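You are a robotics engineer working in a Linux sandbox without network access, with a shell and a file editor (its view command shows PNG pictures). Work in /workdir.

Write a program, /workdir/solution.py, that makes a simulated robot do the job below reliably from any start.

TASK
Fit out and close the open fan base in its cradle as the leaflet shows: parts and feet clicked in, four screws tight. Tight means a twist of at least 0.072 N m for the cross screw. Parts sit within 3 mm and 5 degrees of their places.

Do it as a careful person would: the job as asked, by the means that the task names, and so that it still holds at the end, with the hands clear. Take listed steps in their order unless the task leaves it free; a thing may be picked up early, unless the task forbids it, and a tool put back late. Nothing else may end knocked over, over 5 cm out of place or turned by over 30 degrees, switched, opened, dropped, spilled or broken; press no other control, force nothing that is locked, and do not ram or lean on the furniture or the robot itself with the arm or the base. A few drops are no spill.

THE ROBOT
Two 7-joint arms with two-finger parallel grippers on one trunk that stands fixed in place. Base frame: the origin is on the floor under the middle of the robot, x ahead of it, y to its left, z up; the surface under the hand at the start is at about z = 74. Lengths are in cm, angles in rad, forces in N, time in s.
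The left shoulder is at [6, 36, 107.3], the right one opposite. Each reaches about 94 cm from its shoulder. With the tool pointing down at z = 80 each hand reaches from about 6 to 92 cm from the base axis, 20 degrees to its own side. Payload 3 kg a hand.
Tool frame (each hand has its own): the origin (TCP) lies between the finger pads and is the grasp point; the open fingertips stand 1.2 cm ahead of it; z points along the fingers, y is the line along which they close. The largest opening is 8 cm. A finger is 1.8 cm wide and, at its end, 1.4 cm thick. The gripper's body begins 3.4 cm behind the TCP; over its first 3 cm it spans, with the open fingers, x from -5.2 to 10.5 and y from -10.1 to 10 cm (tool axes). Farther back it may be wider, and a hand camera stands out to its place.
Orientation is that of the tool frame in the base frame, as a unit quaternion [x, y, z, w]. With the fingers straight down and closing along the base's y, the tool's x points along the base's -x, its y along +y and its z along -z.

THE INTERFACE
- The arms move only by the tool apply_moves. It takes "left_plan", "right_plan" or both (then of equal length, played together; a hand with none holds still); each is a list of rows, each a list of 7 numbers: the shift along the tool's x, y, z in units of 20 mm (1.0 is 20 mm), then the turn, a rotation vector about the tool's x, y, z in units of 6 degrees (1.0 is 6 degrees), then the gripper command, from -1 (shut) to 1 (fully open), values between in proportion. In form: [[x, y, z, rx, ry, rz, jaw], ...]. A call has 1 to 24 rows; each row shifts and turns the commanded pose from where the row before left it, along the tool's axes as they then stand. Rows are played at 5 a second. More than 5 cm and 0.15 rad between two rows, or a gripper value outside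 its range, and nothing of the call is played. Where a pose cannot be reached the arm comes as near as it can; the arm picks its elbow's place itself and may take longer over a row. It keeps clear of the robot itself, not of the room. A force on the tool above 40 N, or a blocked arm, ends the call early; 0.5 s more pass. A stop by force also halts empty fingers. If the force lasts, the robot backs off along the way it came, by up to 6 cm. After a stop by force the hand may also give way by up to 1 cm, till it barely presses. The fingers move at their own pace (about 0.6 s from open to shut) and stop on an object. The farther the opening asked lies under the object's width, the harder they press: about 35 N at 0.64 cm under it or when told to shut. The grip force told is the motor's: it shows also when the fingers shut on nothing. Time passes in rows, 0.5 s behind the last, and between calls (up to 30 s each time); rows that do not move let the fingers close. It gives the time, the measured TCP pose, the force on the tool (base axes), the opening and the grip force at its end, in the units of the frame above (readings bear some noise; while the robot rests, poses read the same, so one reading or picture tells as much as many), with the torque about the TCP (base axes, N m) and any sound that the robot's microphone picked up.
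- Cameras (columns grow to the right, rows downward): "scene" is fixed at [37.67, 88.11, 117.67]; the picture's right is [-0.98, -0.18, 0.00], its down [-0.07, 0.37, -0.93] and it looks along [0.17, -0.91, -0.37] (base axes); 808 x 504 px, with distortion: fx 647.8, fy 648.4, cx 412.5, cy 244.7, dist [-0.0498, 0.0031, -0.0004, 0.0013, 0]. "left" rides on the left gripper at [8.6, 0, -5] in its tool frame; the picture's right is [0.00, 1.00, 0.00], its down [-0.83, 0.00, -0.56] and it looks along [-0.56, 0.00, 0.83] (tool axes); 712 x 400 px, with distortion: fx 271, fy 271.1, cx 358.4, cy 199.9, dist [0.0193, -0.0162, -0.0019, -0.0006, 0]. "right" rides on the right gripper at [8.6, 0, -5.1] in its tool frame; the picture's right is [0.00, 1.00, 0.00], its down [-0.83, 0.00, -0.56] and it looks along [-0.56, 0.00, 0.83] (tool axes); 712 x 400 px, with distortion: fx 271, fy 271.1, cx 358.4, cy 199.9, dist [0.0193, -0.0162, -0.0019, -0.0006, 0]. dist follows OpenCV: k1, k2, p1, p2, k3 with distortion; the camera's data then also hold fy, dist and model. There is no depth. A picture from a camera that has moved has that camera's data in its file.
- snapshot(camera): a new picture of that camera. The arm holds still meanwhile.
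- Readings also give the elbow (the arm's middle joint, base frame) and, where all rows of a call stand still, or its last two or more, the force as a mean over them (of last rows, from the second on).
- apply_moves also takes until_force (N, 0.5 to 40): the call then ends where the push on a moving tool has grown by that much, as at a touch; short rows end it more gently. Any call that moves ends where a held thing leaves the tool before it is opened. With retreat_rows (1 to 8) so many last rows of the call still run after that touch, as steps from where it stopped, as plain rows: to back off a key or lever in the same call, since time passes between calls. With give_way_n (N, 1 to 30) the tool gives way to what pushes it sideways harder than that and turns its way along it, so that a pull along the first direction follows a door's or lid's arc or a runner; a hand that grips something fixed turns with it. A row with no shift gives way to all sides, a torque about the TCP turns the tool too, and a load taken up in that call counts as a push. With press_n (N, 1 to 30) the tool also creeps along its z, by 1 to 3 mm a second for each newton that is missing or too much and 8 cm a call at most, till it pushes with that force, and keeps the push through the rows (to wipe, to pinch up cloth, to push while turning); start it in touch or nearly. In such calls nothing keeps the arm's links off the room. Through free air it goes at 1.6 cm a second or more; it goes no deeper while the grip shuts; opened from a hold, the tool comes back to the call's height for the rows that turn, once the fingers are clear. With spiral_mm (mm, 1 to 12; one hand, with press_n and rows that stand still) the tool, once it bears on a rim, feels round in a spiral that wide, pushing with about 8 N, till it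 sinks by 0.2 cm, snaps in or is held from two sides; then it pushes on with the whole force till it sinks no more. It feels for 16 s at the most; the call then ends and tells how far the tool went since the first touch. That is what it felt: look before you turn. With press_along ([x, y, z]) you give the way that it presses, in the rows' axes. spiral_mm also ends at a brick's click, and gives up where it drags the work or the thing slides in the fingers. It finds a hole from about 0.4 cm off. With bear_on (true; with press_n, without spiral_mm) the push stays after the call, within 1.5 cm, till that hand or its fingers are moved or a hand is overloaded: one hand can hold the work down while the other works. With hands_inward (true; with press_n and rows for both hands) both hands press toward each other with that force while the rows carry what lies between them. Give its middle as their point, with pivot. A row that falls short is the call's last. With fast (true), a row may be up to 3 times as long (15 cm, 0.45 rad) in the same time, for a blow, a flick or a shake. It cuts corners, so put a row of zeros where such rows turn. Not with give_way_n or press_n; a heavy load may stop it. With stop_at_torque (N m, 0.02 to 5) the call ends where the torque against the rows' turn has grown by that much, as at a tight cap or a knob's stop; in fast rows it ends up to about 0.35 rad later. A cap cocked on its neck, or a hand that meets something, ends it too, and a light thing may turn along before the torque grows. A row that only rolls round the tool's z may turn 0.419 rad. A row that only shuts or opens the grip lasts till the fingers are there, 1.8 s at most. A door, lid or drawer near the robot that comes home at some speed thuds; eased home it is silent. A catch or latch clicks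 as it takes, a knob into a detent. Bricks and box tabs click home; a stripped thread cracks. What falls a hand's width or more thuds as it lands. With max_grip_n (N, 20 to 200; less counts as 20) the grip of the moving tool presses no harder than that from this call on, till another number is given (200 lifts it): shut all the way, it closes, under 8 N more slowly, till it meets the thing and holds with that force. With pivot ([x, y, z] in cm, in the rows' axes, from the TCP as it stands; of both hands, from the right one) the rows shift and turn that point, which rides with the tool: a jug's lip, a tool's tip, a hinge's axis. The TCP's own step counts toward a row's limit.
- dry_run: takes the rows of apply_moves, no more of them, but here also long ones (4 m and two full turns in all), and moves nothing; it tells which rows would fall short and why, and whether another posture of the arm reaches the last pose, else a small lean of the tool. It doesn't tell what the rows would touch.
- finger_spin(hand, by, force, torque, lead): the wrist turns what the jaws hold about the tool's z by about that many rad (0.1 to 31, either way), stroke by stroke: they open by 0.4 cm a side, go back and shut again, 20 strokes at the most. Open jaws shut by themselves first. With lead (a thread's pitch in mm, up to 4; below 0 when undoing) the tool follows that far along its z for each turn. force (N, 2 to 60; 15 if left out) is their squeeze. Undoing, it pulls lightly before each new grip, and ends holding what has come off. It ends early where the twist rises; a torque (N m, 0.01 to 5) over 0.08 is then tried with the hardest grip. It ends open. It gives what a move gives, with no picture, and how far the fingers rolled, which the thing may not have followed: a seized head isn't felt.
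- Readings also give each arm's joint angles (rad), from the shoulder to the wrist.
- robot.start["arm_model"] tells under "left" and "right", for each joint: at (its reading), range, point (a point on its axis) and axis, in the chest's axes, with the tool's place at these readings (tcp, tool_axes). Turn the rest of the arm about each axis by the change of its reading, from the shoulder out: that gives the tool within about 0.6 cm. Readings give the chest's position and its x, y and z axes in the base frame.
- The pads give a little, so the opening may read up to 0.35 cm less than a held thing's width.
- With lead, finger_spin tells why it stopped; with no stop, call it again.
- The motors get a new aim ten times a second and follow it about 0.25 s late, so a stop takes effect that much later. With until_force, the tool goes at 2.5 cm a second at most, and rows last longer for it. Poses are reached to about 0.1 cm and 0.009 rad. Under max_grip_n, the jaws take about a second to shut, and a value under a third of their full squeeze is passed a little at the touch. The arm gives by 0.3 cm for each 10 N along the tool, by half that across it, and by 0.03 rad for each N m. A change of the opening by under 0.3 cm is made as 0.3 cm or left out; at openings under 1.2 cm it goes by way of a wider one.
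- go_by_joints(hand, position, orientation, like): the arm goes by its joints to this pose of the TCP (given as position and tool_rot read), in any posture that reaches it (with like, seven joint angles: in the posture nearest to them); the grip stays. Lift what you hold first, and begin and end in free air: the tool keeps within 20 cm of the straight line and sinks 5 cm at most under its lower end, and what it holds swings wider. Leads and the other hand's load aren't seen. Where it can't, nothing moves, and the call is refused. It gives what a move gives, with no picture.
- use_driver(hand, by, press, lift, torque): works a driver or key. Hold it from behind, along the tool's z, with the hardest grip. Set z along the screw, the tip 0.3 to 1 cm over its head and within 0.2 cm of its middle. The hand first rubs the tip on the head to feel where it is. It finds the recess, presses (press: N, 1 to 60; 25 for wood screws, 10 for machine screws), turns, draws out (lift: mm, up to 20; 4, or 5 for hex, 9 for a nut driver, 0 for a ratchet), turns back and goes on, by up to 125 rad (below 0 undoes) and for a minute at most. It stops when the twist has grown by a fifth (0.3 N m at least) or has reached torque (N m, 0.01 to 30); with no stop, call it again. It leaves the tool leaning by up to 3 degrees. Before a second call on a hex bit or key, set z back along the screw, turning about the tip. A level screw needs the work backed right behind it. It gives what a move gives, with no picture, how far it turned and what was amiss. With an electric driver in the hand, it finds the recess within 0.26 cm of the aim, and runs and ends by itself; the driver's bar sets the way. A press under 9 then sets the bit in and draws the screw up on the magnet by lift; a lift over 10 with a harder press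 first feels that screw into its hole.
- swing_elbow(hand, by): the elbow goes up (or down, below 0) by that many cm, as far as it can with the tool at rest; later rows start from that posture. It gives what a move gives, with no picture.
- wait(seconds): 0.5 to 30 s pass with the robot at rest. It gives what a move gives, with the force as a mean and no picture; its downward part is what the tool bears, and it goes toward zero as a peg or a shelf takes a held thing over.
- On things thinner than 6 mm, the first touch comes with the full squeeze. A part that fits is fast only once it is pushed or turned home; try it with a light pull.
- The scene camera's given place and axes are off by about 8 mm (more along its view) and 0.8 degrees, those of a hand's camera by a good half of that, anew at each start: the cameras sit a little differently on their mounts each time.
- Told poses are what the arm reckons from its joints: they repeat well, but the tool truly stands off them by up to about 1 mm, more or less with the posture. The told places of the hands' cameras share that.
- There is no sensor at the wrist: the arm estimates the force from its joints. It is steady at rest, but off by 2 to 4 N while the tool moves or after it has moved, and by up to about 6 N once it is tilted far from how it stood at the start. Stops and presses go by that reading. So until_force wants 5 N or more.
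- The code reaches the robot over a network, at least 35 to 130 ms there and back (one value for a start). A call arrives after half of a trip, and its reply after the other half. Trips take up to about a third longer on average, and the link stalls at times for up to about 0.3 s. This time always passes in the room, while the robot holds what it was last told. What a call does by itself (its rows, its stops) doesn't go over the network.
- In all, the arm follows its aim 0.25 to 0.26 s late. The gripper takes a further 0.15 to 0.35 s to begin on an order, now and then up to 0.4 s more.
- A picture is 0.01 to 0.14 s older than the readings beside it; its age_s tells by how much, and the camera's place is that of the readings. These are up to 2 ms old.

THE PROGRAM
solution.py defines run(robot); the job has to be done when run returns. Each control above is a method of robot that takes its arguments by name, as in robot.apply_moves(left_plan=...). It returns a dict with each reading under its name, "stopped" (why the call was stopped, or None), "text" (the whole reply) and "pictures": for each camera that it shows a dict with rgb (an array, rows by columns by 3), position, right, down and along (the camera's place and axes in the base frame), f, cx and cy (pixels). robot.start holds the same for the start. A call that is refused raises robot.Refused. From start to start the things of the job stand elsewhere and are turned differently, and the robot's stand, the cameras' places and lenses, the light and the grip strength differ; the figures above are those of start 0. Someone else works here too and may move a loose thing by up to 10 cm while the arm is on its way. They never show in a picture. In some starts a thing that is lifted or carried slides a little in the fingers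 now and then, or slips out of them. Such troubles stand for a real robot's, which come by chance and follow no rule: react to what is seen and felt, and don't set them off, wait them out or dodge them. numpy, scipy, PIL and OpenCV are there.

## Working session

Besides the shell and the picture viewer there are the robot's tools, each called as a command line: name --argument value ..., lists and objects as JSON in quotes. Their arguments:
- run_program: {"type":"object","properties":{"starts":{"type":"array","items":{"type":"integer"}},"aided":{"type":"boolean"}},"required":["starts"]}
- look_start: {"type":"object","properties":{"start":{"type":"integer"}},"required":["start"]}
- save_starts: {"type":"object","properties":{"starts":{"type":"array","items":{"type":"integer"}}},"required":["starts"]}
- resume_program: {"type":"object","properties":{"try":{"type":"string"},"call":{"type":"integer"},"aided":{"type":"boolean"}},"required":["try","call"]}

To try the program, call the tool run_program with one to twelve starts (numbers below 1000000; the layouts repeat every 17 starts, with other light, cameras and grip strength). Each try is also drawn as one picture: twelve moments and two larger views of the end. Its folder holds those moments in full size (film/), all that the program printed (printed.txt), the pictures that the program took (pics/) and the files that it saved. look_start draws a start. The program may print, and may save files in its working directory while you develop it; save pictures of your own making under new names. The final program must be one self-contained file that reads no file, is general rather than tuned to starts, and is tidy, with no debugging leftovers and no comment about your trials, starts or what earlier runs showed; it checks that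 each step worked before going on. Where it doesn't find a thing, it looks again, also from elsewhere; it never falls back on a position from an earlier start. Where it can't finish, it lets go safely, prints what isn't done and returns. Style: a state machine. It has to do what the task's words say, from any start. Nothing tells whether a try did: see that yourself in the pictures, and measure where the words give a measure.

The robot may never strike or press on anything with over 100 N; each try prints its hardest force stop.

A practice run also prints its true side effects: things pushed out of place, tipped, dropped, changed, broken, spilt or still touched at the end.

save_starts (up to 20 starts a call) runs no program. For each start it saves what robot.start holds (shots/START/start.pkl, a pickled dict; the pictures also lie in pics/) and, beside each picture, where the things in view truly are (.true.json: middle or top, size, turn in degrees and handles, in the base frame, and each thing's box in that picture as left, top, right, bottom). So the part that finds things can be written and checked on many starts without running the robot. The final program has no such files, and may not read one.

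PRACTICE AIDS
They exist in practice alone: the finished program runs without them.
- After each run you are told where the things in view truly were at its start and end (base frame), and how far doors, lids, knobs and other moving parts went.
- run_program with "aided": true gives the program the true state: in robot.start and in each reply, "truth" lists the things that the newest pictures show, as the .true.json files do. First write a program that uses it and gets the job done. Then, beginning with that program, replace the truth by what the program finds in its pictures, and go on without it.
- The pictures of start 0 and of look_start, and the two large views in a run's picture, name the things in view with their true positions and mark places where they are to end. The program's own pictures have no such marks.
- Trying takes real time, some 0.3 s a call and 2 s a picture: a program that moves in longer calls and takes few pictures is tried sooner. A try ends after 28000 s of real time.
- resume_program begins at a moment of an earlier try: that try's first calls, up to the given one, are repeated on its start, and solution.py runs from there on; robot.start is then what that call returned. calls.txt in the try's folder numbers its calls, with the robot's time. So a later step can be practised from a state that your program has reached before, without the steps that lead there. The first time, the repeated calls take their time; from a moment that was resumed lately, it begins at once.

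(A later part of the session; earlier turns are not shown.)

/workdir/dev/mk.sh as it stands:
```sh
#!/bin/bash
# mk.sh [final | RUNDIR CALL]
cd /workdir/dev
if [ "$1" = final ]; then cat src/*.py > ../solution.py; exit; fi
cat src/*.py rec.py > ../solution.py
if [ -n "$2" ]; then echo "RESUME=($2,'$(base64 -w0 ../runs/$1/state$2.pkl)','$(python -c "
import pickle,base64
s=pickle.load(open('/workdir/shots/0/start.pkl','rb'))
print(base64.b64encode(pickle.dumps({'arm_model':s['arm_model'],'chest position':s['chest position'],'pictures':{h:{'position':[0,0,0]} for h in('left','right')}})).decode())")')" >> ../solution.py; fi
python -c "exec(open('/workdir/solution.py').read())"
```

```bash
cd /workdir/dev/src; cat 42_grasp.py 50_hands.py
```

```text
# How a thing is taken: its widths in the fingers along its x and y, the line on it that the pads
# should cover, the lowest that the fingers should reach on it, the hand's yaws against it, and the
# tilts at which it comes to rest when it is let go at up to some tilt.
Grip = collections.namedtuple('Grip', 'widths line floor spins rests')
ANY_SPIN, SQUARE = np.arange(0, 360, 15), np.arange(0, 360, 90)
LEVEL, CUBE = {1: 0, 180: 180}, {28: 0, 150: 90, 180: 180}
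GRIPS = {CAPACITOR: Grip((1.92, 3.72), lattice([0], [0], span(-0.2, 0.6, 0.1)), 0.05, SQUARE, CUBE),
         SWITCH: Grip((2.94, 3.33), lattice([0], [0], span(-0.2, 1.0, 0.1)), -0.15, SQUARE, CUBE),
         TERMINAL: Grip((3.52, 1.93), lattice([0], [0], span(-0.2, 0.9, 0.1)), -0.05, SQUARE, CUBE),
         PLATE: Grip((2.8, 3.17), lattice([0], [0.45], span(0.2, 1.2, 0.1)), 0.2, [0, 180], LEVEL),
         FOOT: Grip((1.65, 1.65), lattice([0], [0], span(-0.4, 0.7, 0.1)), -0.3, ANY_SPIN, {1: 0, 44: 32, 125: 95, 180: 180}),
         SCREW: Grip((0.78, 0.78), lattice([0], [0], span(0.3, 0.75, 0.05)), 0.15, ANY_SPIN, {7: 0, 150: 80, 180: 180}),
         DRIVER: Grip((3.2, 3.2), lattice([0], [0], [6.3]), -10, ANY_SPIN, LEVEL)}
PAD_POINTS = lattice(span(-0.8, 0.8, 0.1), [0], span(0.3, 1.3, 0.05))

# A grasp. Hold is the thing's pose in the hand; spin and lean are the hand's yaw and pitch against the thing.
Pick = collections.namedtuple('Pick', 'cost arm pos angles width opening hold spin lean')
# A grasp and where it leads: the spot, the thing's turn there, and the hand's pose.
Move = collections.namedtuple('Move', 'cost pick spot turn pos angles')


def pose_cost(arm, ground, pos, angles, opening):
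    """How awkward hand poses are; infinite where the arm falls short or the hand has no room."""
    cost = np.full(len(pos), np.inf)
    fine = arm.reaches(pos, angles) & arm.reaches(pos + 3 * UP, angles)
    pos, angles = pos[fine], angles[fine]
    if fine.any():
        tight, near, wide = (ground.room(pos, angles, opening, margin) for margin in range(3))
        reach, turn, bend, _ = arm.posture(pos, angles)
        cost[fine] = (np.where(tight < 0.08, np.inf, 5 * np.maximum(0, 0.3 - tight)) + 1.5 * (near < 0.08) + 0.6 * (wide < 0.08)
                      + ramp(reach, 2, 0) + ramp(turn, 25, 8) + ramp(bend, 25, 10) + 2 * ramp(bend, 105, 150)
                      + np.abs(angles[:, 1]) / 25 + np.abs(angles[:, 2]) / 6)
    return cost


def plan_picks(arm, ground, thing, upright):
    """The best grasp for each way of setting the hand against the thing, the cheapest first."""
    grip = GRIPS[thing.shape]
    middle = grip.line.mean(0)
    picks = []
    for lean in range(-180, 180, 3):
        R = thing.pose.R @ hand_rot(lattice(grip.spins, [lean], [0]))
        usable = np.flatnonzero((R[:, 2, 2] < -0.55) & (R[:, 2, 0] > -0.45) & (np.abs(R[:, 2, 1]) < 0.27))
        if not len(usable):
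            continue
        axis = hand_rot([0, lean, 0])[2]
        line = PAD_POINTS[:, None] + (grip.line - middle)[:, 2:] * axis
        cover = ramp(np.minimum(0.875 - np.abs(line[..., 0]), 0.925 - np.abs(line[..., 2] - 0.275)), 0, 0.5).mean(1)
        lowest = middle[2] + (finger_points(0)[finger_points(0)[:, 2] > 0] @ axis).min() - PAD_POINTS @ axis
        merit = (5 * (1 - cover) + 12 * upright * np.maximum(0, grip.floor - lowest)
                 + 0.3 * np.abs(PAD_POINTS).sum(1) + np.where(cover < 0.25, np.inf, 0))
        pads, merit = PAD_POINTS[merit < np.inf], merit[merit < np.inf]
        for i in usable:
            pos = thing.pose(middle) - pads @ R[i].T
            angles = arm.unwound(pos[0], hand_angles(R[i], 0))
            if not arm.reaches(pos[len(pos) // 2], angles):
                continue
            width = grip.widths[int(grip.spins[i] % 180 == 0)]
            for spare, extra in ((1.2, 0), (0.6, 1.2)):
                fingers = finger_points(width + spare)
                free = ground.clearance(fingers[np.abs(fingers[:, 0]) > 0.8], pos, R[i], 0)
                k = np.argmin(merit + np.where(free < 0.08, np.inf, 5 * np.maximum(0, 0.3 - free)))
                cost = merit[k] + extra + pose_cost(arm, ground, pos[[k]], angles[None], width + spare)[0]
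                if cost < np.inf:
                    cost += abs(angles[0] - arm.angles[0]) / 300 + arm.parked
                    hold = Pose(pos[k], R[i]).inv() @ thing.pose
                    picks.append(Pick(cost, arm, pos[k], angles, width, width + spare, hold, grip.spins[i], lean))
    return sorted(picks, key=lambda pick: pick.cost)


def plan_scoops(arm, ground, thing):
    """Rough grasps from above for a thing that lies awkwardly; they only serve to move it."""
    corners = thing.pose(thing.shape.corners)
    options = lattice(span(0, 350, 10), [0, -15, -30, 15], [0, -12, 12], [0, -0.7, 0.7], [0, -0.2, 0.2])
    R = hand_rot(options[:, :3])
    local = corners @ R
    widths = np.ptp(local[..., 1], axis=1)
    middles = (local.min(1) + local.max(1)) / 2 + np.c_[options[:, 3:], np.full(len(R), -0.4)]
    picks = []
    for opening in np.arange(1.5, 6.1, 0.5):
        fits = np.flatnonzero((opening > widths + 0.5) & (opening < widths + 1.5))
        if not len(fits):
            continue
        pos = np.einsum('nij,nj->ni', R[fits], middles[fits])
        angles = arm.unwound(pos, options[fits, :3])
        raised = np.maximum(0, 0.12 - ground.room(pos, angles, opening))
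        pos[:, 2] += raised
        cost = (4 + pose_cost(arm, ground, pos, angles, opening) + 6 * raised + 3 * widths[fits] - 2 * opening
                + 2 * np.abs(options[fits, 3:]).sum(1) + arm.parked + np.where(raised > 0.3 + 0.4 * np.ptp(corners[:, 2]), np.inf, 0))
        k = cost.argmin()
        if cost[k] < np.inf:
            hold = Pose(pos[k], R[fits[k]]).inv() @ thing.pose
            picks.append(Pick(cost[k], arm, pos[k], angles[k], widths[fits[k]], opening, hold, 0, None))
    return picks


def plan_move(picks, ground, shape, spots, yaws=ANY_SPIN, most_lean=None):
    """The cheapest way to bring a thing's lower tip to one of the spots, or None.

    With most_lean it has to arrive upright; without, it is turned as far toward upright as may be.
    """
    best, tried = None, set()
    bounds, rests = np.array(list(GRIPS[shape].rests.items())).T
    for pick in sorted(picks, key=lambda pick: pick.cost):
        way = pick.arm, pick.lean, GRIPS[shape].spins is ANY_SPIN or pick.spin
        if way in tried or (most_lean and abs(pick.lean) > most_lean) or (best and pick.cost > best.cost):
            continue
        tried.add(way)
        if pick.lean is None:
            pitches = pick.angles[1:2]
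        else:
            pitches = [pick.lean] if most_lean else np.r_[span(-50, 24, 6), np.clip(pick.lean, -50, 24)]
        options = lattice(range(len(spots)), np.add(yaws, pick.spin), pitches, [0])
        index, R = options[:, 0].astype(int), hand_rot(options[:, 1:])
        pos = spots[index] - R @ pick.hold(shape.tip)
        pos[:, 2] = spots[index, 2] - (R[:, 2] @ pick.hold(shape.corners).T).min(1)
        angles = pick.arm.unwound(pos, options[:, 1:])
        tops = R @ pick.hold.R[:, 2]
        tilt = np.degrees(np.arccos(np.clip(tops[:, 2], -1, 1)))
        rest = rests[np.searchsorted(bounds, tilt)]
        cost = (pick.cost + pose_cost(pick.arm, ground, pos, angles, pick.width + 0.6) + index / 20
                + np.abs(angles[:, 0] - pick.angles[0]) / 300 + rest / 6 + np.abs(tilt - rest) / 15
                + abs(pick.lean or 0) / 60 + 3 * (rest > 0) * tops[:, 0])
        k = cost.argmin()
        if cost[k] < (best.cost if best else np.inf):
            best = Move(cost[k], pick, spots[index[k]], R[k] @ pick.hold.R, pos[k], angles[k])
    return best


def free_spots(cradle, ground, thing):
    """Places on the bench with room all round, the handiest first."""
    spots = cradle(lattice(np.arange(-21, 22, 3), np.arange(-33, 27, 3), [TABLE]))
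    around = np.vstack([ring(radius, 0, 24) for radius in span(0, thing.shape.radius + 4, 1.5)])
    crowding = np.mean(ground.gap(spots[:, None] + around, 2) < -0.05, axis=1)
    cost = 60 * crowding + apart(spots, thing.pose.p) / 25 + np.abs(spots[:, 1]) / 25 + np.maximum(spots[:, 0] - 43, 0) / 5
    return spots[np.argsort(cost)[:10]]


def plan_swivel(arm, cradle, ground, things, lean):
    """A spot and a yaw at which a wall stops the screwdriver's tip while the hand turns to another pitch."""
    options = []
    for rank, (x, y, toward) in enumerate(WALL_SPOTS):
        spot = cradle([x, y, TABLE])
        crowding = sum(thing.covers(spot, margin) for thing in things for margin in (1.3, 1.8, 2.5))
        for aside in (0, -12, 12):
            yaw = cradle.yaw + toward + aside + 180 * (lean < arm.lean)
            angles = arm.unwound(spot, lattice([yaw], span(arm.lean, lean, 15), [0]))
            cost = pose_cost(arm, ground, np.tile(spot + 19 * UP, (len(angles), 1)), angles, arm.width).mean()
            cost += rank / 12 + abs(aside) / 8 + 4 * crowding + abs(angles[0, 0] - arm.angles[0]) / 300
            options.append((cost, spot, angles[0, 0]))
    return min(options, key=lambda option: option[0])[1:]


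# ---------------------------------------------------------------------------------- handling

NUDGES = np.vstack([np.zeros((2, 3)), ring(0.13, 0, 6)[[0, 3, 1, 4, 2, 5]], ring(0.25, 0, 2)])


class Bench:
    """What is known of the bench, and the ways of looking at and handling the things on it."""

    def __init__(self, robot):
        self.robot = robot
        self.arms = [Arm(robot, 'left'), Arm(robot, 'right')]
        self.cradle = self.base = None
        self.things = []                       # loose on the bench
        self.fitted = []                       # in the base, with poses in its frame
        self.lost = None                       # where a thing went missing
        self.blocker = None                    # a thing that has to be moved out of the way
        self.doubted = []                      # things that may no longer be where they were seen
        self.misses = []                       # grasps that failed
        self.maps = {}

    @property
    def carrier(self):
        return next((arm for arm in self.arms if arm.load), None)

    def count(self, shape):
        return sum(thing.shape is shape for thing in self.fitted)

    def loose(self, shape):
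        return [thing for thing in self.things if thing.shape is shape]

    def others(self, thing=None):
        """The other things, loose or fitted, but for the plate."""
        placed = [Thing(part.shape, self.base @ part.pose) for part in self.fitted]
        return [other for other in self.things + placed if other is not thing and other.shape is not PLATE]

    def free_holes(self, holes):
        free = [all(apart(part.pose.p, hole) > 1 for part in self.fitted) for hole in holes]
        return holes[free] + PLATE_TOP * UP

    def ground(self, things=None):
        things = self.things if things is None else things
        key = self.cradle, self.base, *(thing.pose for thing in things + self.fitted)
        if key not in self.maps:
            solids = [s for thing in things for s in thing.solids]
            solids += [self.base(s) for part in self.fitted for s in part.solids]
            self.maps = dict(list(self.maps.items())[-3:])
            self.maps[key] = Ground(self.cradle, self.count(PLATE), solids)
        return self.maps[key]

    def ground_round(self, thing):
        return self.ground([other for other in self.things if other is not thing])

    def support(self, shape):
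        """What a thing of this shape may lie on."""
        return self.ground([] if shape is PLATE else self.loose(PLATE))

    def park(self, arm):
        if not arm.parked:
            arm.follow(arm.route(self.ground(), np.array([38.0, 50 * arm.sign, 108]), np.zeros(3), arm.jaw))
            arm.raise_elbow()
            arm.parked = True

    def travel(self, arm, pos, angles, opening=0.0):
        """Only one arm is over the bench at a time."""
        self.park(self.arms[arm is self.arms[0]])
        arm.parked = False
        via = detour(self.cradle, arm.pos, pos) if arm.load and arm.load.shape.small else ()
        arm.follow(arm.route(self.ground(), pos, angles, opening, via), opening=opening)

    def look(self, arm, pos, angles):
        self.travel(arm, pos, angles, 0.0 if arm.load else 8.0)
        return arm.shoot()

    def look_down_at(self, arm, point, angles, distance):
        pos = within_reach(arm, point - sight_line(angles, 0, -15) * distance - hand_rot(angles) @ CAMERA.p, angles)
        free = arm.headroom(self.ground(), pos, angles, 0.0 if arm.load else 8.0)
        return self.look(arm, pos + UP * max(0, 1 - free), angles)

    def look_closely(self, point, ground, zoom, used_yaws):
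        """Pictures of a place from a side that has not been used yet; none if no hand gets there."""
        plans = [plan_looks(arm, ground, point, zoom, used_yaws) for arm in self.arms]
        cost, arm, stations, angles = min(plans, key=lambda plan: plan[0])
        used_yaws.append(angles[0])
        views = [self.look(arm, pos, angles) for pos in stations if cost < np.inf]
        for view in views:
            view.ground = ground
        return views

    def inspect(self, thing):
        """Measures a thing from close by, from a second side if need be. False if it is not there."""
        shape, yaws, first = thing.shape, [], None
        for _ in range(2):
            views = self.look_closely(thing.pose.p, self.ground_round(thing), 1 if shape.small else 1.7, yaws)
            if not views:
                break
            seen = identify(shape, views, self.support(shape), thing.pose.p, self.others(thing))
            if seen.score > SEEN or (first and seen.score > 0.32 and np.linalg.norm(first.pose.p - seen.pose.p) < 0.4):
                thing.pose = Pose(seen.pose.p, rot('Z', seen.pose.yaw)) if seen.pose.tilt < 6 else seen.pose
                return True
            if seen.score < 0.3:
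                break
            first = seen
        return False

    def confirm(self, thing):
        if not self.inspect(thing):
            self.things.remove(thing)
            self.lost = thing.pose.p
            raise Trouble(f'the {thing.shape.name} is not where it was')
        return thing

    def fetch(self, shape):
        """The handiest loose thing of a shape, freshly measured."""
        arm = min(self.arms, key=lambda arm: arm.parked)
        return self.confirm(min(self.loose(shape), key=lambda thing: thing.pose.tilt + apart(thing.pose.p, arm.shoulder)))

    def track_base(self, views):
        """The base has play in its cradle: finds it anew by its open holes. Gives how many were seen."""
        kind, holes = ('eye', self.free_holes(PLATE_HOLES)) if self.count(PLATE) else ('boss', BOSSES)
        sightings = find_spots(views, kind, self.base, holes, 0.9)
        change, good = solve(lambda x: misses(sightings, slid(self.base, *x[:3]).moved(x[3] * UP)),
                             np.array([0.3, 0.3, 0.03, 0.02]))
        self.base = slid(self.base, *change[:3])
        return good

    def look_at_ends(self, arm, angles, reach, distance):
        ends = sorted(self.base([(0, reach, RIM_TOP), (0, -reach, RIM_TOP)]), key=lambda end: apart(end, arm.pos))
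        return [self.look_down_at(arm, end, angles, distance) for end in ends]

    def measure_base(self, arm, angles):
        if not any(self.track_base(self.look_at_ends(arm, angles, 9.8, distance)) >= 3 for distance in (10.5, 14)):
            raise Trouble('the bosses of the base were not seen')

    def picks(self, thing, upright=True, arms=None):
        """The ways to take a thing. Those that are like a failed one cost more."""
        ground = self.ground_round(thing)
        return self.weighed([pick for arm in arms or self.arms for pick in plan_picks(arm, ground, thing, upright)])

    def weighed(self, picks):
        def alike(one, other):
            return apart(one.pos, other.pos) < 1.5 and abs(wrap(one.angles[0] - other.angles[0], 180)) < 35
        return [pick._replace(cost=pick.cost + 3 * sum(alike(pick, miss) for miss in self.misses)) for pick in picks]

    def take(self, thing, pick):
        arm, shape, pose = pick.arm, thing.shape, thing.pose
        self.travel(arm, pick.pos + 2.5 * UP, pick.angles, pick.opening)
        view = arm.shoot()
        view.ground = self.ground_round(thing)
        self.misses.append(pick)
        if view.shows(pose(shape.points)).mean() > 0.6:
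            seen = recheck(shape, [view], pose, (0.12, 0.12, 0.01, 0.05, 0.05, 0.5))
            if seen.score < 0.25:
                raise Trouble(f'the {shape.name} has moved')
            pose = seen.pose if seen.score > SEEN else pose
        tool = pose @ pick.hold.inv()
        arm.settle(tool.p + 2.5 * UP, hand_angles(tool.R, pick.angles[0]))
        if arm.touch(2.5, force=8) and arm.pos[2] > tool.p[2] + 0.3:
            self.doubted = [other for other in self.things if other is not thing and other.covers(pose.p, 13)]
            raise Trouble(f'the fingers met something on their way to the {shape.name}')
        off = tool.R.T @ (tool.p - arm.tool.p)
        arm.grip(max(pick.width + 0.3, 1.3), max(pick.width - 0.1, 1.3), 0.0)
        if arm.width < 0.3 or (pick.lean is not None and abs(arm.width - pick.width) > 0.15 + 0.06 * pick.width):
            arm.grip(pick.opening)
            raise Trouble(f'the fingers did not get hold of the {shape.name}')
        self.misses.pop()
        self.things.remove(thing)
        arm.pick, arm.load = pick, Thing(shape, pick.hold.moved(off * [1, 0, 1]))
        arm.rise(1.5, step=0.5)

    def let_go(self, arm):
        self.things.append(Thing(arm.load.shape, arm.tool @ arm.load.pose))
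        arm.release()

    def set_down(self, arm, pos, angles):
        """Lowers the load till it bears. A screwdriver that meets the bench tip first turns in the fingers."""
        lowest = (Pose(pos, hand_rot(angles)) @ arm.load.pose)(arm.load.shape.corners)[:, 2].min()
        height = 1.5 + max(0, TABLE - lowest)
        self.travel(arm, pos + height * UP, angles)
        arm.touch(height + 1.0, force=11 if arm.load.shape is DRIVER else 6)
        self.let_go(arm)

    def sight(self, arm, mouth, height, back, height_known=False):
        """Holds the load above and behind an opening, and sees how it sits in the fingers."""
        pos, angles = arm.placing(mouth)
        pos = pos + rot('Z', angles[0]) @ [back, 0, height]
        view = self.look(arm, pos + UP * max(0, 0.2 - self.ground().room(pos, angles, arm.width)), angles)
        arm.load = follow_load(arm.load, view, height_known)
        return view

    def offer(self, arm, mouth, nudge=(0, 0, 0)):
        """Lowers the load's tip into an opening till it touches. Gives how deep it went.

        The mouth is the pose of the tip at the opening's top.
        """
        pos, angles = arm.placing(mouth)
        arm.settle(pos + 0.35 * UP + rot('Z', angles[0]) @ nudge, angles)
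        arm.touch(1.6)
        return mouth.p[2] - arm.tip[2]

    def probe(self, arm, mouth):
        """Touches a flat spot beside an opening with the load's tip, which tells how far it sticks out."""
        ground, (pos, angles) = self.ground(), arm.placing(mouth)
        shifts = ring(1.4, 0, 16)
        patches = mouth.p + shifts[:, None] + ring(0.5 + arm.load.shape.width / 2, 0, 12)
        merit = np.minimum(ground.room(pos + shifts, angles, arm.width, 1), 1) - np.abs(ground.gap(patches)).sum(1) * 5
        self.travel(arm, pos + shifts[merit.argmax()] + UP, angles)
        if not arm.touch(1.8, force=5):
            raise Trouble(f'the {arm.load.shape.name} sits too deep in the fingers')
        arm.tip_is_at(mouth.p[2])
        arm.rise(0.6)

    def stick_in(self, arm, hole, turn, depth):
        """Puts a screw or a foot into a hole of the plate or the rack. A foot has to click."""
        in_plate = hole[2] > HOLDER_TOP

        def expected():
            return Pose((self.base if in_plate else arm.cradle)(hole), turn)
        for attempt, nudge in enumerate(NUDGES):
            if attempt < 2:
                self.probe(arm, expected())
            view = self.sight(arm, expected(), 0.5, 0.55 + arm.load.shape.width / 2, height_known=True)
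            if in_plate:
                self.track_base([view])
            seen = find_spot(view, 'eye' if in_plate else 'hole', Pose(), expected().p, 0.45)
            sunk = self.offer(arm, expected() if seen is None else Pose(seen, turn), nudge)
            if sunk > depth and arm.load.shape is FOOT:
                arm.push_home()
            if arm.clicked or (sunk > depth and arm.load.shape is SCREW):
                return
            arm.rise(1.6)
        raise Trouble(f'the {arm.load.shape.name} did not go into its hole')

    def plan_racking(self, picks, ground, thing=None):
        """A way to stand a screw in a free hole of the rack, or None."""
        free = [hole for hole in self.cradle(SCREW_RACK)
                if all(apart(hole, other.pose.p) > (0.5 if other is thing else 2.5) for other in self.things)]
        return plan_move(picks, ground, SCREW, np.array(free) - 0.2 * UP, most_lean=66) if free else None

    def rack(self, move):
        hole = SCREW_RACK[apart(self.cradle(SCREW_RACK), move.spot).argmin()]
        self.stick_in(move.pick.arm, hole, move.turn, 0.15)
        self.things.append(Thing(SCREW, Pose(self.cradle(hole) + 0.1 * UP)))
        move.pick.arm.release()

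    def shift(self, thing):
        """Moves a thing to where it is out of the way and easier to take, and turns it toward upright."""
        ground = self.ground_round(thing)
        move = self.plan_racking(self.picks(thing), ground, thing) if thing.shape is SCREW else None
        if move:
            self.take(thing, move.pick)
            return self.rack(move)
        picks = self.picks(thing, thing.pose.tilt < 6)
        if thing.shape.small:
            picks += self.weighed([pick for arm in self.arms for pick in plan_scoops(arm, ground, thing)])
        move = plan_move(picks, ground, thing.shape, free_spots(self.cradle, ground, thing))
        if move:
            self.take(thing, move.pick)
            return self.set_down(move.pick.arm, move.pos, move.angles)
        self.blame_neighbour(thing)

    def blame_neighbour(self, thing):
        near = [other for other in self.things
                if other is not thing and other.shape.small and apart(other.pose.p, thing.pose.p) < 12]
        self.blocker = min(near, key=lambda other: apart(other.pose.p, thing.pose.p), default=None)
        raise Trouble(f'no hand can take the {thing.shape.name}')
```

```bash
cd /workdir/dev/src; cat 60_job.py; cat ../rec.py
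```

```text
# ---------------------------------------------------------------------------------- the job

STOCK = {PLATE: 1, DRIVER: 1, CAPACITOR: 1, TERMINAL: 1, SWITCH: 1, FOOT: 3, SCREW: 4}
# The parts in the leaflet's order: the mouth of each pocket, the yaws at which the part may sit
# in it, and the hand's yaw against the part that takes it by its narrow sides.
POCKETS = {CAPACITOR: ((0, 5.6, 77.8), [0], 90), SWITCH: ((0, -0.4, 77.8), [0, 180], 90),
           TERMINAL: ((0, -5.9, 77.8), [0, 180], 0)}
SCREW_LOOSE, SCREW_DOWN, FOOT_HOME = 79.9, 79.42, 80.4       # heights of their middles
HEAD_ABOVE_RIM, PITCH = 0.31, 0.08                           # of a seated screw; of its thread
TWIST = 0.24                                                 # N m, well above what is asked and the reading's noise
MOST_FAILURES, MOST_STEPS = 6, 90


class Job(Bench):
    """The state machine. Each state does one step and checks it; next_state reads off what is left."""

    def __init__(self, robot):
        super().__init__(robot)
        self.tours = 0
        self.ruled_out = []                                  # sightings that a close look did not bear out
        self.screws = ['out'] * len(SCREW_HOLES)             # then 'loose', 'down' and 'tight'
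        self.driver_pick = None                              # how the screwdriver was first taken from its place
        self.failures = collections.Counter()                # of each state, in a row

    def lacking(self, shape):
        return STOCK[shape] - self.count(shape) - len(self.loose(shape))

    def next_step(self):
        """The leaflet's next step, and the shape of the loose thing that it needs."""
        for shape in POCKETS:
            if not self.count(shape):
                return self.fit_part, shape
        if not self.count(PLATE):
            return self.fit_plate, PLATE
        if 'loose' in self.screws:
            return self.run_down, None
        if 'out' in self.screws:
            return self.set_screw, SCREW
        if 'down' in self.screws:
            return (self.take_driver, DRIVER) if self.failures[self.tighten] < MOST_FAILURES else (None, None)
        if self.count(FOOT) < STOCK[FOOT]:
            return self.fit_foot, FOOT
        return None, None

    def next_state(self):
        step, shape = self.next_step()
        if not self.cradle:
            return self.find_cradle
        if self.carrier and self.carrier.load.shape is DRIVER:
            return self.tighten if step == self.take_driver else self.return_driver
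        if self.carrier:
            return self.put_back
        if step and self.doubted:
            return self.check_neighbour
        if step and any(map(self.lacking, STOCK)) and (self.failures[self.search] < 3 or (shape and not self.loose(shape))):
            return self.search
        return self.make_room if self.blocker else step

    def find_cradle(self):
        cradle, score = find_cradle([arm.shoot() for arm in self.arms])
        if score < 0.45:
            for arm in self.arms:
                arm.go(np.array([55.0, 16 * arm.sign, arm.pos[2] + 2]))
            raise Trouble('the cradle was not seen')
        self.cradle = self.base = cradle

    def tour(self):
        """Both hands look over the bench, each time from a little elsewhere; at first this calibrates the cameras."""
        aside = ring(2.5 * min(self.tours, 1), 0, 5)[2 * self.tours % 5]
        self.tours += 1
        views = []
        for arm in sorted(self.arms[::-1], key=lambda arm: arm.parked):
            own = [self.look(arm, *station(arm, self.cradle.moved(aside), *stop)) for stop in TOURS[arm.side]]
            if not arm.cradle:
                cradle, base, good = calibrate(arm, own, self.cradle)
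                if good < 25:
                    arm.mount = Pose()
                    raise Trouble(f'the {arm.side} camera did not make out the cradle')
                self.cradle, self.base, arm.cradle = cradle, base, cradle
            views += own
        return views

    def search(self):
        """Looks for the things that lack: round the place where one was lost, else over the whole bench."""
        views, yaws = [], [70 * self.tours]
        for _ in range(0 if self.lost is None else 2):
            views += self.look_closely(self.lost + UP * (1 - self.ground().gap(self.lost)), self.ground(), 1.5, yaws)
        if not views or self.failures[self.search]:
            views += self.tour()
        views = [view.in_frame(view.arm.cradle @ self.cradle.inv()) for view in views]
        survey = Survey(views, self.cradle, self.ground([]), self.lost)
        for shape in filter(self.lacking, STOCK):
            found = survey.find(shape, self.lacking(shape), self.support(shape), self.others(), self.ruled_out)
            for thing in found[:self.lacking(shape) + 3]:
                if not self.lacking(shape) or any(other.covers(thing.pose.p, 0.3) for other in self.others()):
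                    continue
                if (thing.score > SURE and self.lost is None) or self.inspect(thing):
                    self.things.append(thing)
                else:
                    self.ruled_out.append(thing)
        if any(map(self.lacking, STOCK)):
            raise Trouble('not found: ' + ', '.join(shape.name for shape in filter(self.lacking, STOCK)))
        self.lost = None

    def check_neighbour(self):
        self.confirm(self.doubted.pop())

    def make_room(self):
        thing, self.blocker = self.blocker, None
        self.shift(self.confirm(thing))

    def put_back(self):
        arm = self.carrier
        racks = arm.load.shape is SCREW and arm.pick.lean is not None and not self.failures[self.put_back]
        move = self.plan_racking([arm.pick], self.ground()) if racks else None
        if move:
            return self.rack(move)
        self.set_down(arm, arm.pick.pos, arm.pick.angles)

    def fit_part(self):
        shape = self.next_step()[1]
        place, yaws, spin = POCKETS[shape]
        part = self.fetch(shape)
        picks = [pick for pick in self.picks(part) if pick.spin % 180 == spin]
        move = plan_move(picks, self.ground_round(part), shape, self.base([place]) - 0.8 * UP, yaws, most_lean=33)
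        if not move:
            return self.shift(part)
        arm, mouth = move.pick.arm, Pose(place, move.turn)
        self.measure_base(arm, move.angles)
        self.take(part, move.pick)
        for _ in range(3):
            self.sight(arm, self.base @ mouth, 1.2, 0.55)
            if self.offer(arm, self.base @ mouth) > 0.2:
                arm.push_home()
            if arm.clicked:
                self.fitted.append(Thing(shape, self.base.inv() @ arm.tool @ arm.load.pose))
                return arm.release()
            arm.rise(2.5)
            self.measure_base(arm, move.angles)
        raise Trouble(f'the {shape.name} did not click in')

    def fit_plate(self):
        plate, lid = self.loose(PLATE)[0], Thing(PLATE, self.base)
        for thing in self.things:
            corners = thing.pose(thing.shape.corners)
            if thing.shape.small and (lid.covers(thing.pose.p, 0.4) or any(plate.covers(p, 0.6) for p in corners)):
                self.blocker = thing
                return
        self.confirm(plate)
        move = plan_move(self.picks(plate), self.ground_round(plate), PLATE, self.base([PLATE_TOP * UP]),
                         [self.base.yaw], most_lean=33)
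        if not move:
            return self.shift(plate)
        arm = move.pick.arm
        self.measure_base(arm, move.angles)
        self.take(plate, move.pick)
        for nudge in NUDGES:
            self.sight(arm, self.base.moved(RIM_TOP * UP), 1.2, 0.0)
            if self.offer(arm, self.base.moved(RIM_TOP * UP), nudge) > 0.16:
                break
            arm.rise(1.0)
        self.let_go(arm)
        seen = recheck(PLATE, self.look_at_ends(arm, move.angles, 7, 13), self.things.pop().pose, (0.3, 0.3, 0.1, 1.5, 1.5, 2))
        if seen.pose(PLATE_EDGE)[:, 2].max() > RIM_TOP + 0.02:
            self.things.append(seen)
            self.take(seen, move.pick._replace(pos=seen.pose(move.pick.hold.inv().p), angles=move.angles))
            arm.pick = move.pick
            raise Trouble('the plate did not sink into the rim')
        self.base = Pose.level(*seen.pose.p[:2], seen.pose.yaw)
        self.fitted.append(Thing(PLATE, Pose(PLATE_TOP * UP)))

    def fill_hole(self, shape, holes, height, most_lean, depth):
        """Brings a loose screw or foot into one of the plate's holes, or first into a better lie."""
        thing = self.fetch(shape)
        tips = self.base(self.free_holes(holes) * [1, 1, 0] + height * UP + shape.tip)
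        move = plan_move(self.picks(thing), self.ground_round(thing), shape, tips, most_lean=most_lean)
        if not move:
            return self.shift(thing)
        index = apart(self.base(holes), move.spot).argmin()
        self.take(thing, move.pick)
        self.stick_in(move.pick.arm, holes[index] + PLATE_TOP * UP, move.turn, depth)
        self.fitted.append(Thing(shape, Pose(holes[index] + height * UP)))
        if shape is SCREW:
            self.screws[index] = 'loose'
        move.pick.arm.release()

    def set_screw(self):
        self.fill_hole(SCREW, SCREW_HOLES, SCREW_LOOSE, 30, 0.22)

    def fit_foot(self):
        self.fill_hole(FOOT, FOOT_HOLES, FOOT_HOME, 24, 0.12)

    def find_head(self, view, index, height):
        """The middle of a screw that stands in its hole."""
        self.track_base([view])
        expected = self.base @ Pose(SCREW_HOLES[index] + height * UP)
        seen = recheck(SCREW_HEAD, [view], expected, (0.12, 0.12, 0.01, 0.1, 0.1, 0.1))
        return seen.pose.p if seen.score > 0.3 else expected.p

    def run_down(self):
        """Spins a loose screw down with the fingertips, which ride just above the rim, and feels how high it stands."""
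        index, screw = self.screws.index('loose'), self.fitted[-1]
        pos = self.base(SCREW_HOLES[index] + (RIM_TOP + 3.7) * UP)
        arm = max(self.arms, key=lambda arm: min(arm.posture(pos, np.zeros(3))[0], 3) - arm.parked)
        self.travel(arm, pos, np.zeros(3), 1.8)
        head = self.find_head(arm.shoot(), index, screw.pose.p[2])
        arm.settle(at_height(head, RIM_TOP + 2.4), arm.angles)
        arm.touch(1.8)
        rim = arm.tool.p[2]
        start = heading(pos - arm.shoulder) + arm.twist_range.mean() + STROKE / 2
        for _ in range(3):
            arm.settle(at_height(head, rim + 0.14), arm.angles * [1, 0, 0])
            for _ in range(int(np.clip((screw.pose.p[2] - SCREW_DOWN) / PITCH * 360 / STROKE + 1, 2, 9))):
                if not arm.stroke(start):
                    break
            arm.rise(1.2)
            arm.go(arm.pos, np.zeros(3))
            arm.grip(0.0)
            arm.touch(1.6)
            proud = arm.tool.p[2] - rim - HEAD_ABOVE_RIM
            screw.pose = Pose(SCREW_HOLES[index] + (SCREW_DOWN + max(proud, 0)) * UP)
            arm.rise(1.2)
            if proud < -0.22:
                self.screws[index], self.lost = 'out', head
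                self.fitted.remove(screw)
                raise Trouble('a screw has left its hole')
            if proud < 0.05:
                self.screws[index] = 'down'
                return
            arm.grip(1.8)
        raise Trouble('a screw did not go down')

    def show_driver(self, arm, tip, yaw):
        """Holds the screwdriver upright with its tip at a point, and sees how it sits in the fingers."""
        angles = np.array([yaw, arm.lean, 0])
        view = self.look(arm, tip - hand_rot(angles) @ arm.load.pose(DRIVER.tip), angles)
        arm.load = follow_load(arm.load, view)
        if arm.load.score < 0.3:
            raise Trouble('the screwdriver was not made out in the fingers')
        return view

    def swivel(self, arm, lean):
        """Lets a wall hold the screwdriver's tip, and turns the hand about its pads to another pitch."""
        spot, yaw = plan_swivel(arm, self.cradle, self.ground(), self.things, lean)
        self.show_driver(arm, spot + 3.5 * UP, yaw)
        if abs(arm.lean - arm.angles[1]) > 12:
            return
        angles = np.array([yaw, arm.lean, 0])
        pos = spot + BIT_POINT * UP - hand_rot(angles) @ arm.load.pose(DRIVER.tip)
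        arm.go(pos + 3 * UP, angles, step=2.0)
        if not arm.touch(4.2) or arm.pos[2] > pos[2] + 0.9:
            raise Trouble('the screwdriver did not meet the bench')
        toward = rot('Z', yaw) @ [np.sign(lean - arm.lean), 0, 0]
        pads = arm.tool(PADS) + 0.3 * UP + toward
        steps = lattice([yaw], span(arm.lean, lean, 3), [0])
        arm.go(arm.pos + 0.3 * UP)
        arm.follow([(pads - hand_rot(step) @ PADS, step) for step in steps], step=0.4)
        arm.load.pose = Pose(PADS, rot('Y', lean - arm.lean)) @ Pose(-PADS) @ arm.load.pose
        arm.rise(3.0)
        self.show_driver(arm, arm.tip, yaw)
        if abs(arm.lean - lean) > 8:
            raise Trouble('the screwdriver did not turn in the fingers')

    def take_driver(self):
        driver = self.fetch(DRIVER)
        above = self.base(SCREW_HOLES + (PLATE_TOP + 20) * UP)
        picks = self.picks(driver, arms=[arm for arm in self.arms if arm.posture(above, np.zeros(3))[0].min() > 0.5])
        if not picks:
            self.blame_neighbour(driver)
        pick = min(picks, key=lambda pick: pick.cost + abs(pick.lean) / 60 + (pick.lean > 0))
        self.take(driver, pick)
        if not self.driver_pick or self.driver_pick.arm is not pick.arm:
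            self.driver_pick = pick

    def tighten(self):
        """Sets the bit on a seated screw and turns till it has dropped into the cross and the twist has risen."""
        arm, index = self.carrier, self.screws.index('down')
        if abs(arm.lean) > 8:
            return self.swivel(arm, 0)
        hole = self.base(SCREW_HOLES[index] + PLATE_TOP * UP)
        yaw = heading(hole - arm.shoulder) + arm.twist_range.mean() + 110 - 20 * (self.failures[self.tighten] % 3)
        view = self.show_driver(arm, hole + rot('Z', yaw) @ [1.0, 0, 2.8], yaw)
        if abs(arm.lean) > 8:
            return
        arm.load = recheck(DRIVER, [view.in_frame(view.tool)], arm.load.pose, (0.2, 0.2, 0.01, 2, 2, 0.1))
        head = self.find_head(view, index, SCREW_DOWN)
        arm.settle(*arm.placing(Pose(head + 2.1 * UP, rot('Z', (arm.tool @ arm.load.pose).yaw))))
        if not arm.touch(2.2, force=5):
            raise Trouble('the screwdriver did not meet a screw')
        twists, tip = [0.0] * 3, arm.load.pose(DRIVER.tip).tolist()
        while np.mean(twists[-3:]) < TWIST and arm.posture(arm.pos, arm.angles)[1] > 12 and len(twists) < 36:
            arm.press(9, 2, turn=-3 * arm.tool.R[2], pivot=tip)
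            twists.append(arm.read('moment')[2])
        arm.press(5, 2, turn=3.5 * arm.tool.R[2], pivot=tip)
        arm.rise(3.0, step=1.0)
        if np.mean(twists[-3:]) < TWIST:
            raise Trouble('the screwdriver did not get a screw tight')
        self.screws[index] = 'tight'

    def return_driver(self):
        """Lays the screwdriver down where it was, tip first."""
        arm = self.carrier
        arm.pick = pick = self.driver_pick
        lean = pick.lean - 10 * np.sign(pick.lean)
        if abs(arm.lean - lean) > 8:
            return self.swivel(arm, lean)
        shifts = lattice([0], span(-1.5, 1.5, 0.5), [0])
        angles = np.tile(pick.angles, (len(shifts), 1))
        cost = np.minimum(pose_cost(arm, self.ground(), pick.pos + shifts, angles, pick.opening), 99) + apart(shifts, 0) / 4
        self.set_down(arm, pick.pos + shifts[cost.argmin()], pick.angles)

    def recover(self, trouble):
        """Frees the hands after a failed step."""
        for arm in self.arms:
            if isinstance(trouble, Slip) and arm.load:
                self.lost, arm.load = arm.tool(arm.load.pose.p), None
            if not arm.parked:
                arm.sync()
                if not arm.load and arm.jaw == 0:
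                    arm.grip(arm.width + 1.2)
                arm.rise(2.0)

    def attempt(self, action, *arguments):
        """Runs an action. Gives the trouble that it met, if any."""
        try:
            action(*arguments)
        except (Trouble, self.robot.Refused) as trouble:
            print(f'{action.__name__}: {trouble}')
            return trouble
        return None

    def report(self):
        left = [f'the {shape.name} is not in' for shape in [*POCKETS, PLATE] if not self.count(shape)]
        left += [f'a screw is {stage}, not tight' for stage in self.screws if stage != 'tight']
        left += ['a foot is not in'] * (STOCK[FOOT] - self.count(FOOT))
        print('Not done: ' + '; '.join(left) if left else 'Done: parts, plate and feet are in and the screws are tight.')

    def run(self):
        for _ in range(MOST_STEPS):
            state = self.next_state()
            if state is None or self.failures[state] >= MOST_FAILURES:
                break
            trouble = self.attempt(state)
            self.failures[state] = self.failures[state] + 1 if trouble else 0
            if trouble:
                self.attempt(self.recover, trouble)
        arm = self.carrier
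        if arm:
            self.attempt(self.set_down, arm, arm.pick.pos, arm.pick.angles)
        for arm in self.arms if self.cradle else ():
            self.attempt(self.park, arm)
        self.report()


def run(robot):
    Job(robot).run()


# ---- dev recorder
import pickle as _pk, sys as _sys, time as _time, traceback as _tb
np.set_printoptions(precision=2,suppress=True,linewidth=200)
_LOG=[]; _F=[None]; _J=[None]; _N=[0]; _T=[0.]
def log(*a):
    if _F[0] is None: _F[0]=open('log.txt','w')
    print('%d t%.0f'%(_N[0],_T[0]),*['%.2f'%x if isinstance(x,float) else x for x in a],file=_F[0],flush=True)
def ps(p): return '%s r%s'%(p.p,Rotation.from_matrix(p.R).as_euler('ZYX',degrees=True).round(1))
def hs(p): return '%s z%s'%(p.p,np.degrees([np.arctan2(p.R[0,2],-p.R[2,2]),p.R[1,2]]).round(1))
def wrapm(cls,name,after,before=None):
    f=cls[name] if isinstance(cls,dict) else getattr(cls,name)
    def g(*a,**k):
        if before: before(*a,**k)
        r=f(*a,**k)
        if after: after(r,*a,**k)
        return r
    g.__name__=name
    if isinstance(cls,dict): cls[name]=g
    else: setattr(cls,name,g)
def _shot(v,self):
    _N[0]+=1; v.n=_N[0]
    fr=_sys._getframe(2); names=[]
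    while fr: names.append(fr.f_code.co_name); fr=fr.f_back
    J=_J[0]
    _LOG.append(dict(n=_N[0],side=self.side,tag=[n for n in names if n not in('g','<listcomp>','look')][:3],reply={k:x for k,x in self.reply.items() if k not in('pictures','text','arm_model','truth')},mount=np.r_[self.mount.p,Rotation.from_matrix(self.mount.R).as_rotvec()],skew=self.skew,told=v.told.p,jaw=self.jaw,
        load=self.load and (self.load.shape.name,self.load.pose.p,self.load.pose.R),base=J and J.base and (J.base.p,J.base.R),cradle=J and J.cradle and (J.cradle.p,J.cradle.R)))
    _pk.dump(_LOG,open('views.pkl','wb'))
wrapm(Arm,'shoot',_shot)
class _Robot:
    def __init__(s,r): s.r=r; s.start=dict(r.start); s.Refused=r.Refused; s.snapshot=r.snapshot
    def swing_elbow(s,**o):
        try: r=s.r.swing_elbow(**o)
        except Exception as e: log('  elbow refused',e); raise
        _N[0]+=1; log('  elbow',r[o['hand']+'_elbow']); return r
    def apply_moves(s,**o):
        r=s.r.apply_moves(**o); _N[0]+=1; _T[0]=r['t']
        h=[l for l in r['text'].splitlines() if 'heard' in l or 'since the first' in l or 'out of reach' in l]
        if h or (r['stopped'] and ('until_force' not in o or 'left the' in r['stopped'])): log('  !',h,r['stopped'])
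        return r
st=lambda a:'%s tcp %s tip %s F%s M%s w%.2f'%(a.side[0],a.tool.p,a.load and a.tip,a.read('force').round(1),a.read('moment'),a.width)
wrapm(Arm,'touch',lambda r,a,*x,**k:log('  touch',r,st(a)))
wrapm(Arm,'press',lambda r,a,*x,**k:log('  press',r,st(a)))
wrapm(Arm,'settle',lambda r,a,p,an:log('  settle',a.tool.p,'err',a.tool.p-p,np.round(an,1)))
wrapm(Arm,'roll',lambda r,a,t:t>0 and log('  roll',st(a)))
wrapm(Bench,'inspect',lambda r,b,t:log(' inspect',t.shape.name,r,ps(t.pose),'tilt %.0f'%t.pose.tilt))
wrapm(Bench,'track_base',lambda r,b,v:log(' base',[x.n for x in v],r,b.base.p[:2],'%.1f'%b.base.yaw))
wrapm(globals(),'plan_move',lambda m,*a,**k:log(' plan',_who(),m and '%s cost %.1f lean %s spin %d pick %s %s open %.1f hold %s -> %s %s tilt %.0f'%(m.pick.arm.side[0],m.cost,m.pick.lean,m.pick.spin,m.pick.pos,m.pick.angles.round(),m.pick.opening,m.pick.hold.p,m.spot.round(1),m.angles.round(),Pose(R=m.turn).tilt)))
wrapm(Bench,'take',lambda r,b,t,p:log(' took',t.shape.name,p.arm.width,hs(p.arm.load.pose)))
wrapm(Bench,'offer',lambda r,b,a,m,*x,**k:log(' offer',m.p,'sunk',float(r)))
G_=globals()
wrapm(G_,'plan_swivel',lambda r,*a:log(' swivel',r,'to',a[-1]))
def _who(): return _sys._getframe(3).f_code.co_name
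wrapm(G_,'locate',lambda r,s,v,*a,**k:k and log('  locate',[x.n for x in v],float(r.score)))
wrapm(G_,'recheck',lambda r,s,v,p,*a,**k:log('  recheck',_who(),[x.n for x in v],s.name,float(r.score),'d',r.pose.p-p.p,ps(r.pose)))
wrapm(G_,'follow_load',lambda r,l,v,*a,**k:log('  load',float(r.score),hs(l.pose),'->',hs(r.pose),'SLID' if np.linalg.norm(r.pose.p-l.pose.p)>.2 else ''))
wrapm(G_,'find_spot',lambda r,v,k,f,p,rad:_who() in('stick_in',) and log('  spot',v.n,k,None if r is None else r-f(p)))
wrapm(Survey,'find',lambda r,s,sh,n,*k:n and log(' found',sh.name,n,[(round(float(t.score),2),t.pose.p.round(1).tolist()) for t in r[:n+3]]))
_SH={s.name:s for s in STOCK}
class _P(_pk.Pickler):
    def persistent_id(s,o):
        if isinstance(o,Shape): return ('s',o.name)
        if isinstance(o,Arm): return ('a',o.side)
        if isinstance(o,Pose): return ('p',o.p.tolist(),o.R.tolist())
        if isinstance(o,Thing): return ('t',id(o),dict(o.__dict__))
        if isinstance(o,Pick): return ('k',tuple(o))
        if isinstance(o,Move): return ('m',tuple(o))
def _state(J,state,*a):
    if a: return
    _J[0]=J; log('STATE',state.__name__,'cpu %.0f'%_time.process_time())
    d={k:v for k,v in J.__dict__.items() if k not in('arms','maps','failures','robot')}
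    _P(open('state%d.pkl'%_N[0],'wb')).dump((d,[{k:v for k,v in a.__dict__.items() if k not in('robot','reply')} for a in J.arms]))
wrapm(Job,'attempt',None,_state)
wrapm(Job,'recover',None,lambda J,t:log('TROUBLE',t,[st(a) for a in J.arms if not a.parked]))
RESUME=MODE=None; SEED=0; CHANCE={'capacitor':.7,'switch':.7,'terminal block':.7,'plate':.7,'screw':.6,'screwdriver':1}
def run(robot):
    robot=_Robot(robot)
    try:
        if RESUME:
            s0=_pk.loads(__import__('base64').b64decode(RESUME[2])); robot.start={**s0,**{k:v for k,v in robot.start.items() if k!='pictures'}}
            import base64,io
            J=Job.__new__(Job); Bench.__init__(J,robot); J.failures=collections.Counter(); memo={}
            class U(_pk.Unpickler):
                def persistent_load(s,i):
                    if i[0]=='t':
                        t=memo.setdefault(i[1],Thing.__new__(Thing)); t.__dict__.update(i[2]); return t
                    return _SH[i[1]] if i[0]=='s' else J.arms[i[1]=='right'] if i[0]=='a' else Pose(i[1],np.array(i[2])) if i[0]=='p' else (Pick if i[0]=='k' else Move)(*i[1])
            d,A=U(io.BytesIO(base64.b64decode(RESUME[1]))).load(); J.__dict__.update(d); _N[0]=RESUME[0]
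            for a,x in zip(J.arms,A): a.__dict__.update(x)
        else: J=Job(robot)
        if MODE=='drop':
            rng=np.random.default_rng(int(1e4*robot.start['left_position'][0])+SEED); done=set()
            def doom(r,b,t,p):
                if t.shape is not FOOT and rng.random()<CHANCE[t.shape.name] and not(b.dropped and b.dropped[-1]==t.shape): p.arm.doomed=True; b.dropped.append(t.shape)
            wrapm(Bench,'take',doom); J.dropped=[]; play=Arm.play
            def dplay(a,rows,**o):
                if getattr(a,'doomed',0) and a.load and len(rows)>6:
                    a.doomed=False; k=int(rng.integers(1,len(rows)-3)); log(' DROP at row',k,'of',len(rows)); L=a.load; a.load=None
                    play(a,rows[:k]+[r[:6]+[min(a.width+2,8)] for r in rows[k:k+3]]+[[0]*6+[min(a.width+2,8)]]); a.sync(); a.rise(2); a.grip(0.0); a.load=L
                    raise Slip('dropped '+L.shape.name)
                return play(a,rows,**o)
            Arm.play=dplay
            def run_down(s):
                s.screws[s.screws.index('loose')]='down'; s.dropped.append(None)
            def tighten(s):
                if abs(s.carrier.lean)>8: return s.swivel(s.carrier,0)
                s.screws=['tight']*4
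            def fit_foot(s): s.fitted.append(Thing(FOOT,Pose()))
            Job.tighten=tighten; Job.run_down=run_down; Job.fit_foot=fit_foot; Job.lacking=lambda s,sh:max(0,STOCK[sh]-s.count(sh)-len(s.loose(sh))); G_['MOST_FAILURES']=3
        if MODE in('feet','onlyfeet'):
            for sh in list(POCKETS): del POCKETS[sh]
            J.screws=['down' if MODE=='feet' else 'tight']+['tight']*3
            def tighten(s):
                if abs(s.carrier.lean)>8: return s.swivel(s.carrier,0)
                s.screws=['tight']*4
            Job.tighten=tighten
        J.run(); log('END',[t.shape.name for t in J.fitted],J.screws); print('END',len(J.fitted),J.screws,'t %.0f'%_T[0])
    except Exception: log(_tb.format_exc()); print(_tb.format_exc()[-600:])
```

```bash
cd /workdir; dev/mk.sh; tail -3 solution.py; python3 dev/lint.py; df -h /workdir | tail -1; du -sh runs
```

```text
            Job.tighten=tighten
        J.run(); log('END',[t.shape.name for t in J.fitted],J.screws); print('END',len(J.fitted),J.screws,'t %.0f'%_T[0])
    except Exception: log(_tb.format_exc()); print(_tb.format_exc()[-600:])
1840 lines; long: [1075, 1094, 1153, 1647]
/dev/vda        252G  4.0G   78G   5% /
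2.6G	runs
```

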